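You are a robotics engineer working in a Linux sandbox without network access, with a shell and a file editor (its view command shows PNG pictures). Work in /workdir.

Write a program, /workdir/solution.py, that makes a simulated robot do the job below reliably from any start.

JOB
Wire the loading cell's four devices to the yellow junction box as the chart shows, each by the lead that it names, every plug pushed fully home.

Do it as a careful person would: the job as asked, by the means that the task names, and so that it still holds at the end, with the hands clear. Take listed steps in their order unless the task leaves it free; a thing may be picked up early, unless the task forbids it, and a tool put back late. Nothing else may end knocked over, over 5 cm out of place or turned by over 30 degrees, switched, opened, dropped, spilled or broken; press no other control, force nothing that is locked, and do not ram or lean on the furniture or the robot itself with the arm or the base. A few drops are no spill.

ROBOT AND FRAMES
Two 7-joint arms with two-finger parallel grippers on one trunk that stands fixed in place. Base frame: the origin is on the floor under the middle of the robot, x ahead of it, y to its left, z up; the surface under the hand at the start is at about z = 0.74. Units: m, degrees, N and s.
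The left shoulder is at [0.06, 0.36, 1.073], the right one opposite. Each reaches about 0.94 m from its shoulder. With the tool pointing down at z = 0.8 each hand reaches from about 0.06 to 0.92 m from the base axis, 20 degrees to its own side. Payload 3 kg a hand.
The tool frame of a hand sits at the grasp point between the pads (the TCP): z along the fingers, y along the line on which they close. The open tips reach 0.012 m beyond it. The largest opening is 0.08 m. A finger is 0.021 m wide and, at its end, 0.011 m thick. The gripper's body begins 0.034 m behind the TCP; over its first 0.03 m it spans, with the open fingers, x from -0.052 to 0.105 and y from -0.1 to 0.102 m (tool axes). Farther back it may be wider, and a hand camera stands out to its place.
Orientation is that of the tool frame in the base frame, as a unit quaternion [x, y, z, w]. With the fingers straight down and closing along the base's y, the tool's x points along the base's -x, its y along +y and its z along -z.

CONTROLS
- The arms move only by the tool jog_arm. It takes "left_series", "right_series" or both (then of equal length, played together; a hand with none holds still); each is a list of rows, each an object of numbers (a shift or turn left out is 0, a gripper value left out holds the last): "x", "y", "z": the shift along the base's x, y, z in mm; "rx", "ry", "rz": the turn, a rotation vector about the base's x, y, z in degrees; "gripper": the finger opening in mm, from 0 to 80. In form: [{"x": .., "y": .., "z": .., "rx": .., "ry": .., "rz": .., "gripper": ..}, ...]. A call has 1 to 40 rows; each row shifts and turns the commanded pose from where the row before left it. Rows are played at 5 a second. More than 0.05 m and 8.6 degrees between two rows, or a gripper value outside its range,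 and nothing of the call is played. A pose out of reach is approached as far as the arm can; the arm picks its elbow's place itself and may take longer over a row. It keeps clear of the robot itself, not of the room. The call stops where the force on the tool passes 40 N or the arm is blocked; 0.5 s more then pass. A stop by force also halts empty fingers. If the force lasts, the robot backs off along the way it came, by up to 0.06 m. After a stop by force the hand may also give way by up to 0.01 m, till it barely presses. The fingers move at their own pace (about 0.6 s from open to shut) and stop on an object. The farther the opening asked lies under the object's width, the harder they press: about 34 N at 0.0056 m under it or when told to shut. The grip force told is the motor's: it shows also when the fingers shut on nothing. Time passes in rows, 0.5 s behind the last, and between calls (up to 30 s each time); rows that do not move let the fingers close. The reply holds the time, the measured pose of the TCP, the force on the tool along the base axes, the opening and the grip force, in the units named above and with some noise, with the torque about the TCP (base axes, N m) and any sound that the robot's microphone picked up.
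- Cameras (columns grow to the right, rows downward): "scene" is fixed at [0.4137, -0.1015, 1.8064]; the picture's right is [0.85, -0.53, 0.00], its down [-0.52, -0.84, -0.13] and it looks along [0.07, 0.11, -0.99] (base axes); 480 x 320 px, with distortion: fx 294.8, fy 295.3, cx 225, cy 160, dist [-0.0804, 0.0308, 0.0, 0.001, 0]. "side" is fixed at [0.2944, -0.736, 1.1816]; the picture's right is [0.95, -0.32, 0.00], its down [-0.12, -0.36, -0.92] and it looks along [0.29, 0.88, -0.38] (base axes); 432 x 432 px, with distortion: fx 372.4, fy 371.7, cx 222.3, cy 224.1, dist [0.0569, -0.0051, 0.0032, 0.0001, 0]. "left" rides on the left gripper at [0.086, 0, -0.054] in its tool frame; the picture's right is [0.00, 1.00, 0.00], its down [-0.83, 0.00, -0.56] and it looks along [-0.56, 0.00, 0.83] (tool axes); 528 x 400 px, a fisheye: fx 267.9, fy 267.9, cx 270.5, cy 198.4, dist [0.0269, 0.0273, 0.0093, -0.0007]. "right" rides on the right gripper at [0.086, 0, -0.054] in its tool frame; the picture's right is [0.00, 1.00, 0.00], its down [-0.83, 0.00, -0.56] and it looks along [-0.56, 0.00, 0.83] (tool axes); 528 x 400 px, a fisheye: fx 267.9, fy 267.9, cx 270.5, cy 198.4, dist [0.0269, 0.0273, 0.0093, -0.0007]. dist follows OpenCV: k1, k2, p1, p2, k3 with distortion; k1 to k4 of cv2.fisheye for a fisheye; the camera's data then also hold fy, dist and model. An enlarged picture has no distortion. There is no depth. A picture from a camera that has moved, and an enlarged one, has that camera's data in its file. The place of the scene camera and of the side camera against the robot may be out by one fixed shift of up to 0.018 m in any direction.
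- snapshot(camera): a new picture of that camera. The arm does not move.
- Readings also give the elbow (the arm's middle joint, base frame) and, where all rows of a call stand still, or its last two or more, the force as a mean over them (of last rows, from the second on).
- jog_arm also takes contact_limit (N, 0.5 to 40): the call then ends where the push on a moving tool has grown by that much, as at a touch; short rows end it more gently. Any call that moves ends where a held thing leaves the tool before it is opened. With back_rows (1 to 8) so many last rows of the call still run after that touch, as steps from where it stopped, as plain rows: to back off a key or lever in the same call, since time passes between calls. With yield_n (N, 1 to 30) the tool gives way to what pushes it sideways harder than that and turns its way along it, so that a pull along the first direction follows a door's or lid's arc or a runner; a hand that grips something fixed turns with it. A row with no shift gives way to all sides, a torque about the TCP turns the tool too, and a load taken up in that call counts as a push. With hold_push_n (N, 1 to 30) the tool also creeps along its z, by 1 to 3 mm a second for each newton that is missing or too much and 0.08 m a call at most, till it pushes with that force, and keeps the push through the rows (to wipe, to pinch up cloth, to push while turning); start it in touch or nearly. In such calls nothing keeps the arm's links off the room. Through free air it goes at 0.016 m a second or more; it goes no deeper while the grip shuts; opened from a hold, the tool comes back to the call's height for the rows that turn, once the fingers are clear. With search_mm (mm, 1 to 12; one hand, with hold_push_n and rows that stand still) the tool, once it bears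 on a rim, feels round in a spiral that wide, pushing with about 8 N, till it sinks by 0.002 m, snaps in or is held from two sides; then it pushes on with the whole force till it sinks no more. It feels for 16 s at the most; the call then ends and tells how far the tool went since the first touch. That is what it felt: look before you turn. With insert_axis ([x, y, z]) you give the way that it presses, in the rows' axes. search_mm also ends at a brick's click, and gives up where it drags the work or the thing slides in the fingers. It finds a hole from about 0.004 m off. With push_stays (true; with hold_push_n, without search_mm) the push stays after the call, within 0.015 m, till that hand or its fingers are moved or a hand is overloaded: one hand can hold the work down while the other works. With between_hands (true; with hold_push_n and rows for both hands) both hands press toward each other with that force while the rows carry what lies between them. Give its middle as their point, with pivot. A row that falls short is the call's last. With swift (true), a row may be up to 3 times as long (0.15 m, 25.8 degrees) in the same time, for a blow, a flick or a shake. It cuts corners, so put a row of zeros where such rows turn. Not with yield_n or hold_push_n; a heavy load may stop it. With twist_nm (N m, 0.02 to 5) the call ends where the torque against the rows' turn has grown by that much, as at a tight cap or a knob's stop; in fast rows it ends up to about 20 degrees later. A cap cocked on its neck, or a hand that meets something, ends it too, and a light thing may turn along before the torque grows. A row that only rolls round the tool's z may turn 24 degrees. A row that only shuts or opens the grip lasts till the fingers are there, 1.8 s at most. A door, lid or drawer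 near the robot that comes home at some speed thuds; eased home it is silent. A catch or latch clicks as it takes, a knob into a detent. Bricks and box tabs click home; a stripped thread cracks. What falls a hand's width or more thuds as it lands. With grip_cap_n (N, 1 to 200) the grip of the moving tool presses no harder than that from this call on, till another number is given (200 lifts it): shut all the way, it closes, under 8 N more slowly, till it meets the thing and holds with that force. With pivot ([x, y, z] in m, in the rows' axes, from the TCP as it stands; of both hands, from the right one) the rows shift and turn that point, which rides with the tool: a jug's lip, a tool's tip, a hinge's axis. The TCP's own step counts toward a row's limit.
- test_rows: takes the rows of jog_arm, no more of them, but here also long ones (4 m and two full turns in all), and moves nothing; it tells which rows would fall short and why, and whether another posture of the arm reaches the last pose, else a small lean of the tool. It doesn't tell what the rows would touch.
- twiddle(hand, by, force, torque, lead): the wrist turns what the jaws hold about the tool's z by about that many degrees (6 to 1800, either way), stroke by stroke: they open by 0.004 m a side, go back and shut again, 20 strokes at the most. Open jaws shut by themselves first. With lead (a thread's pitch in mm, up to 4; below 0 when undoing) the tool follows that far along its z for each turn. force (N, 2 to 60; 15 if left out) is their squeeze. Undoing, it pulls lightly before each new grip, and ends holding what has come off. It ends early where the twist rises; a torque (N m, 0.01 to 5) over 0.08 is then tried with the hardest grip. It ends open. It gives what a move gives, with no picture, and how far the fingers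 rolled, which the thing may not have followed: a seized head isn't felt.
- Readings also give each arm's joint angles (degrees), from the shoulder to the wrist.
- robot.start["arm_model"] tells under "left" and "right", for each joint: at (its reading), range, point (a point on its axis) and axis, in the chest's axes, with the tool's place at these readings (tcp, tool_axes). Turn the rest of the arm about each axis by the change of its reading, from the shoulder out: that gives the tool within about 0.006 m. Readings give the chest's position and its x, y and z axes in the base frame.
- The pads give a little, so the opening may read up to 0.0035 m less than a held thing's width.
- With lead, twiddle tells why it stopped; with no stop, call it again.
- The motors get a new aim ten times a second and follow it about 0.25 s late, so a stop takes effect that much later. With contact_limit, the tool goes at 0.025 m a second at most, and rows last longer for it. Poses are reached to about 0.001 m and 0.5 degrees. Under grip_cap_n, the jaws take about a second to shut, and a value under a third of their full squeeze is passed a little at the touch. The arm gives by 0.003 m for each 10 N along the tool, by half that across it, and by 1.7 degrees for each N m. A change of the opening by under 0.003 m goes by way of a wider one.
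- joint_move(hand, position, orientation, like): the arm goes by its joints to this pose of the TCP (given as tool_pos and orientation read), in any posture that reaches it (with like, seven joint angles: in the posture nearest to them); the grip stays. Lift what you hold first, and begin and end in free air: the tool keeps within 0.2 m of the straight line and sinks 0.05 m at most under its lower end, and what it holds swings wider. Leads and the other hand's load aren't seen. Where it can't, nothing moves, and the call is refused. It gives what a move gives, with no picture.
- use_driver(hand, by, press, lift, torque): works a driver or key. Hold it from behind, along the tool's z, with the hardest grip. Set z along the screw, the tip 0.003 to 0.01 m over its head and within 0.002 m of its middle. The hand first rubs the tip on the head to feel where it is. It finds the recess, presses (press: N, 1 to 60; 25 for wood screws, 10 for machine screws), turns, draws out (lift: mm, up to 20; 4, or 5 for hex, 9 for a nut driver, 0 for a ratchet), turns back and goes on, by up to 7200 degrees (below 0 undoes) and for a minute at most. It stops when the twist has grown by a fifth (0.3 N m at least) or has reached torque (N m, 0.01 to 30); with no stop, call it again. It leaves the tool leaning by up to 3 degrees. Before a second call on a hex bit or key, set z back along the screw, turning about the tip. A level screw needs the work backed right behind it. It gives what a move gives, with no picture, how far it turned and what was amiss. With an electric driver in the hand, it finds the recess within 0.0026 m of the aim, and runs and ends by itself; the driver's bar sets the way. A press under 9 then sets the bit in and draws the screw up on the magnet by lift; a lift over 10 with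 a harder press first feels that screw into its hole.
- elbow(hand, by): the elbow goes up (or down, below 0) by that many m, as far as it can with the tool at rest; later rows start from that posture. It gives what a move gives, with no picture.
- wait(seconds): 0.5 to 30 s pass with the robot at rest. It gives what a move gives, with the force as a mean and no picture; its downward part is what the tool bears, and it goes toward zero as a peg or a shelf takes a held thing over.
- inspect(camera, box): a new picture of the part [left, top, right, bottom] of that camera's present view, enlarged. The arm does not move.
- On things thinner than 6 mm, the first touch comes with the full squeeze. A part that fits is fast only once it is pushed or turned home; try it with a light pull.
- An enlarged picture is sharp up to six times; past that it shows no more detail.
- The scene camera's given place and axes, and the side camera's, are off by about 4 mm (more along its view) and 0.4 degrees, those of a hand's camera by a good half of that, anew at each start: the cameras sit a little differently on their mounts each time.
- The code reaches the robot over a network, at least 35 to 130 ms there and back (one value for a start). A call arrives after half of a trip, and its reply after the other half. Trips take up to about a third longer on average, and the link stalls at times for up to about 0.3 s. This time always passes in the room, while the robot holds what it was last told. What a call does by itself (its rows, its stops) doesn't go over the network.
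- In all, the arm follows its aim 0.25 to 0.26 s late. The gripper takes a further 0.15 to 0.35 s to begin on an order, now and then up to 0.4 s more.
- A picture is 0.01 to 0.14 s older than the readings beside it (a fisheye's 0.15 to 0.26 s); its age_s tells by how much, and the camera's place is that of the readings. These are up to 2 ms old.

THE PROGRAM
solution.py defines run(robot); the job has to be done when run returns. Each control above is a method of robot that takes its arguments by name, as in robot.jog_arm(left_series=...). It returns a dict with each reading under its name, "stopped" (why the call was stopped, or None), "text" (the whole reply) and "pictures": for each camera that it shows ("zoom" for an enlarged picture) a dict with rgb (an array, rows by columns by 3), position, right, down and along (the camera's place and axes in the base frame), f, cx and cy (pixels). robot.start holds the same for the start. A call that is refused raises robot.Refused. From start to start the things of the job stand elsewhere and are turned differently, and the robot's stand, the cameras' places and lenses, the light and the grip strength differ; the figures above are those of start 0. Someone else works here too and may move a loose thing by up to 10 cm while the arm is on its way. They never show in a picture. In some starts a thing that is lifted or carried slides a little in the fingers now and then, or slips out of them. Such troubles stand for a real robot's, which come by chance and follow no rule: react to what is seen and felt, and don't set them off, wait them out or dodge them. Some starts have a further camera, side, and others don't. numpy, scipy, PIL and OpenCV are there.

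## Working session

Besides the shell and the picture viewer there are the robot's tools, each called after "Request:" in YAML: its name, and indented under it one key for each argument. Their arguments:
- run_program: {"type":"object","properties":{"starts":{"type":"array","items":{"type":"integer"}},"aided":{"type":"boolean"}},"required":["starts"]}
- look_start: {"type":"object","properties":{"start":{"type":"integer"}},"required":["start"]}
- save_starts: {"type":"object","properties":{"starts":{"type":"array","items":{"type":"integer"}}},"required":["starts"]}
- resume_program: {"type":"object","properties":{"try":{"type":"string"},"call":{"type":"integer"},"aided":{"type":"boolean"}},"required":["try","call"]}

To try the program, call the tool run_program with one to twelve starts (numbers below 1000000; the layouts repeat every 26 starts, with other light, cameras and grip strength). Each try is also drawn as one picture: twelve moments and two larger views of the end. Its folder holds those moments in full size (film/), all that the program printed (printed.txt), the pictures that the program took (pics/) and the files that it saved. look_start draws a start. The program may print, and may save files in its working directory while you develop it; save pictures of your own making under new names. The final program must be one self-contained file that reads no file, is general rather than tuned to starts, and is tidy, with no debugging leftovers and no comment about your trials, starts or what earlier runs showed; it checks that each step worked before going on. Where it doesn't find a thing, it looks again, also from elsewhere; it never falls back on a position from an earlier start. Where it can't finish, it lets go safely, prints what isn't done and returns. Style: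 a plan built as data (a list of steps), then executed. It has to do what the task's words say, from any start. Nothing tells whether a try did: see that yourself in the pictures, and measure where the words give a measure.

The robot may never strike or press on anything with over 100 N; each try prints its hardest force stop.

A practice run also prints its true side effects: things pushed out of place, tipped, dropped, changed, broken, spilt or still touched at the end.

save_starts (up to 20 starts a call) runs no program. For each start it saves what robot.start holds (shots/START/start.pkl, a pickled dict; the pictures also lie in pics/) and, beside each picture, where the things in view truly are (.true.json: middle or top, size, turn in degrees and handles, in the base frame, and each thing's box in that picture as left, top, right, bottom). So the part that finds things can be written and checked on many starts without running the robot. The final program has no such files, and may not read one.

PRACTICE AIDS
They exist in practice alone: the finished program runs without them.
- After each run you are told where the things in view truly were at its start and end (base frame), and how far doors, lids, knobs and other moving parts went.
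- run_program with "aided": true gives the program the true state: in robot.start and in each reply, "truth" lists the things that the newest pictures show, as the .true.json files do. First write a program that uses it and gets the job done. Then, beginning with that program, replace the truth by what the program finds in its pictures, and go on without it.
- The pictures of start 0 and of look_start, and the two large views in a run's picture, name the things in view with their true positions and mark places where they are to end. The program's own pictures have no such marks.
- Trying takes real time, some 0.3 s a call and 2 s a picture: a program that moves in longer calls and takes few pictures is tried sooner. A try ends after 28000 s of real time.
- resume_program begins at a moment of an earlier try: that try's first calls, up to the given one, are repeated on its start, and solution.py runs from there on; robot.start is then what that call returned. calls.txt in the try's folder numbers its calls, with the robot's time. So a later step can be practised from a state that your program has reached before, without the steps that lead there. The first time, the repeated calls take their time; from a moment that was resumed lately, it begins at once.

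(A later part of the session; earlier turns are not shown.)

View /workdir/tmp/a.png

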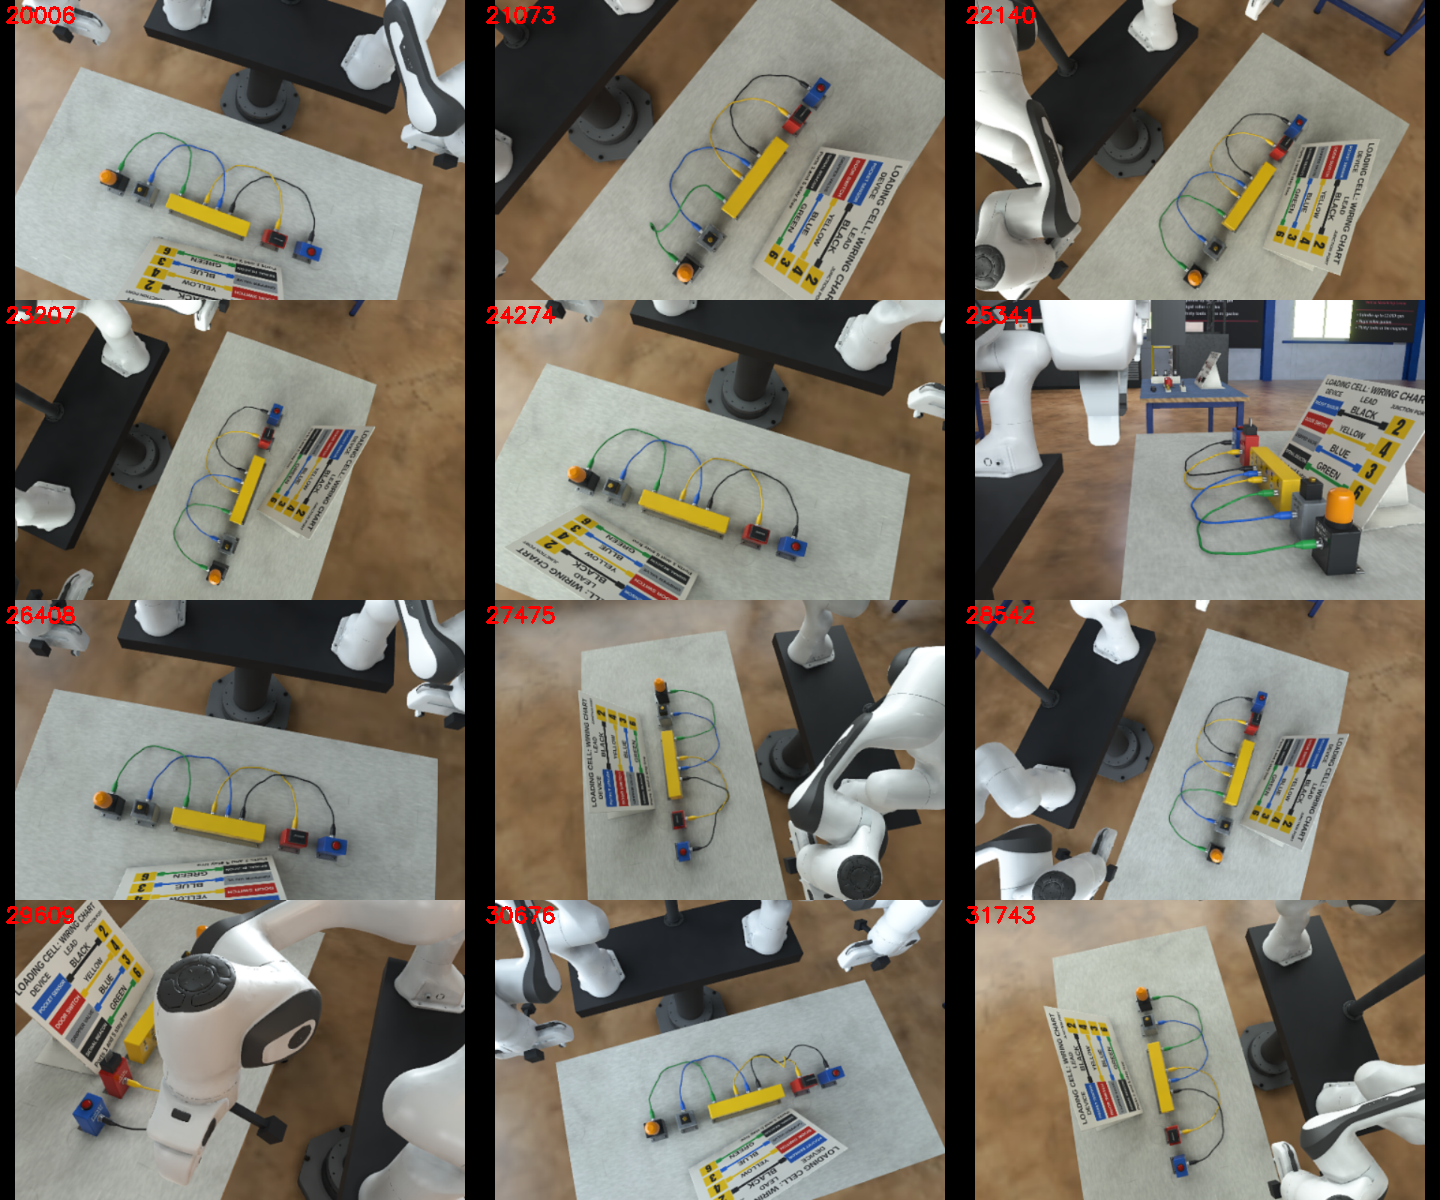

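View /workdir/tmp/b.png

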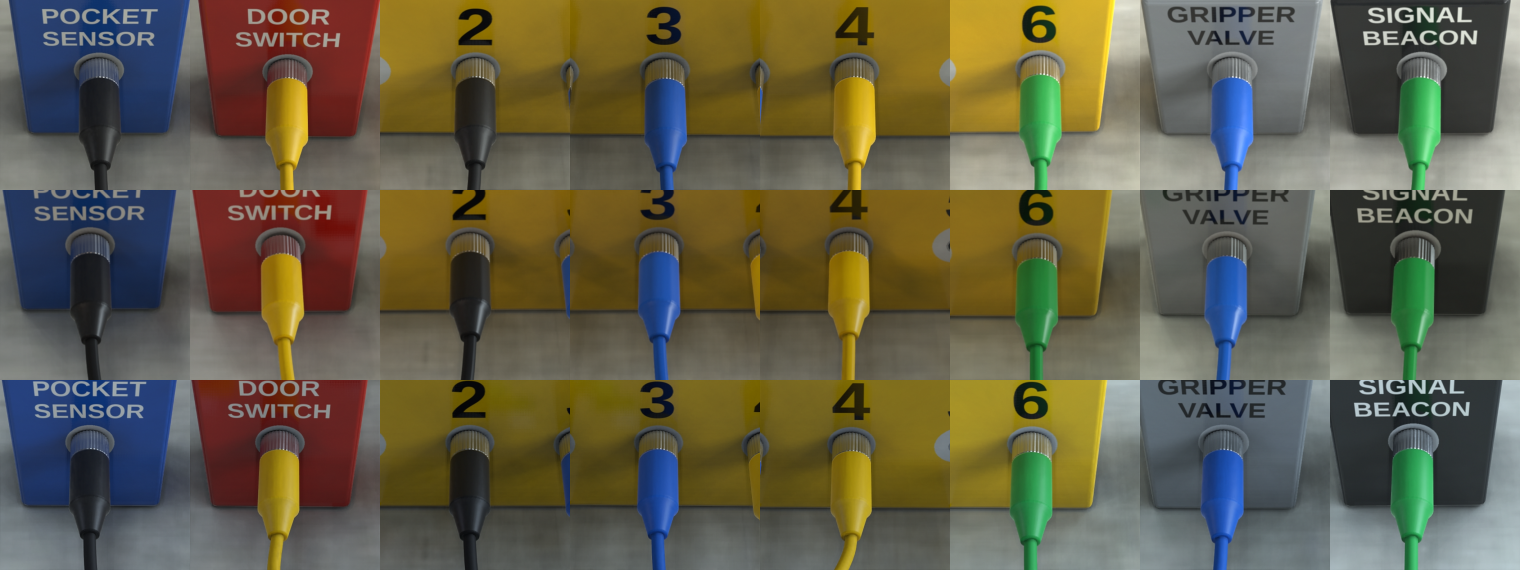

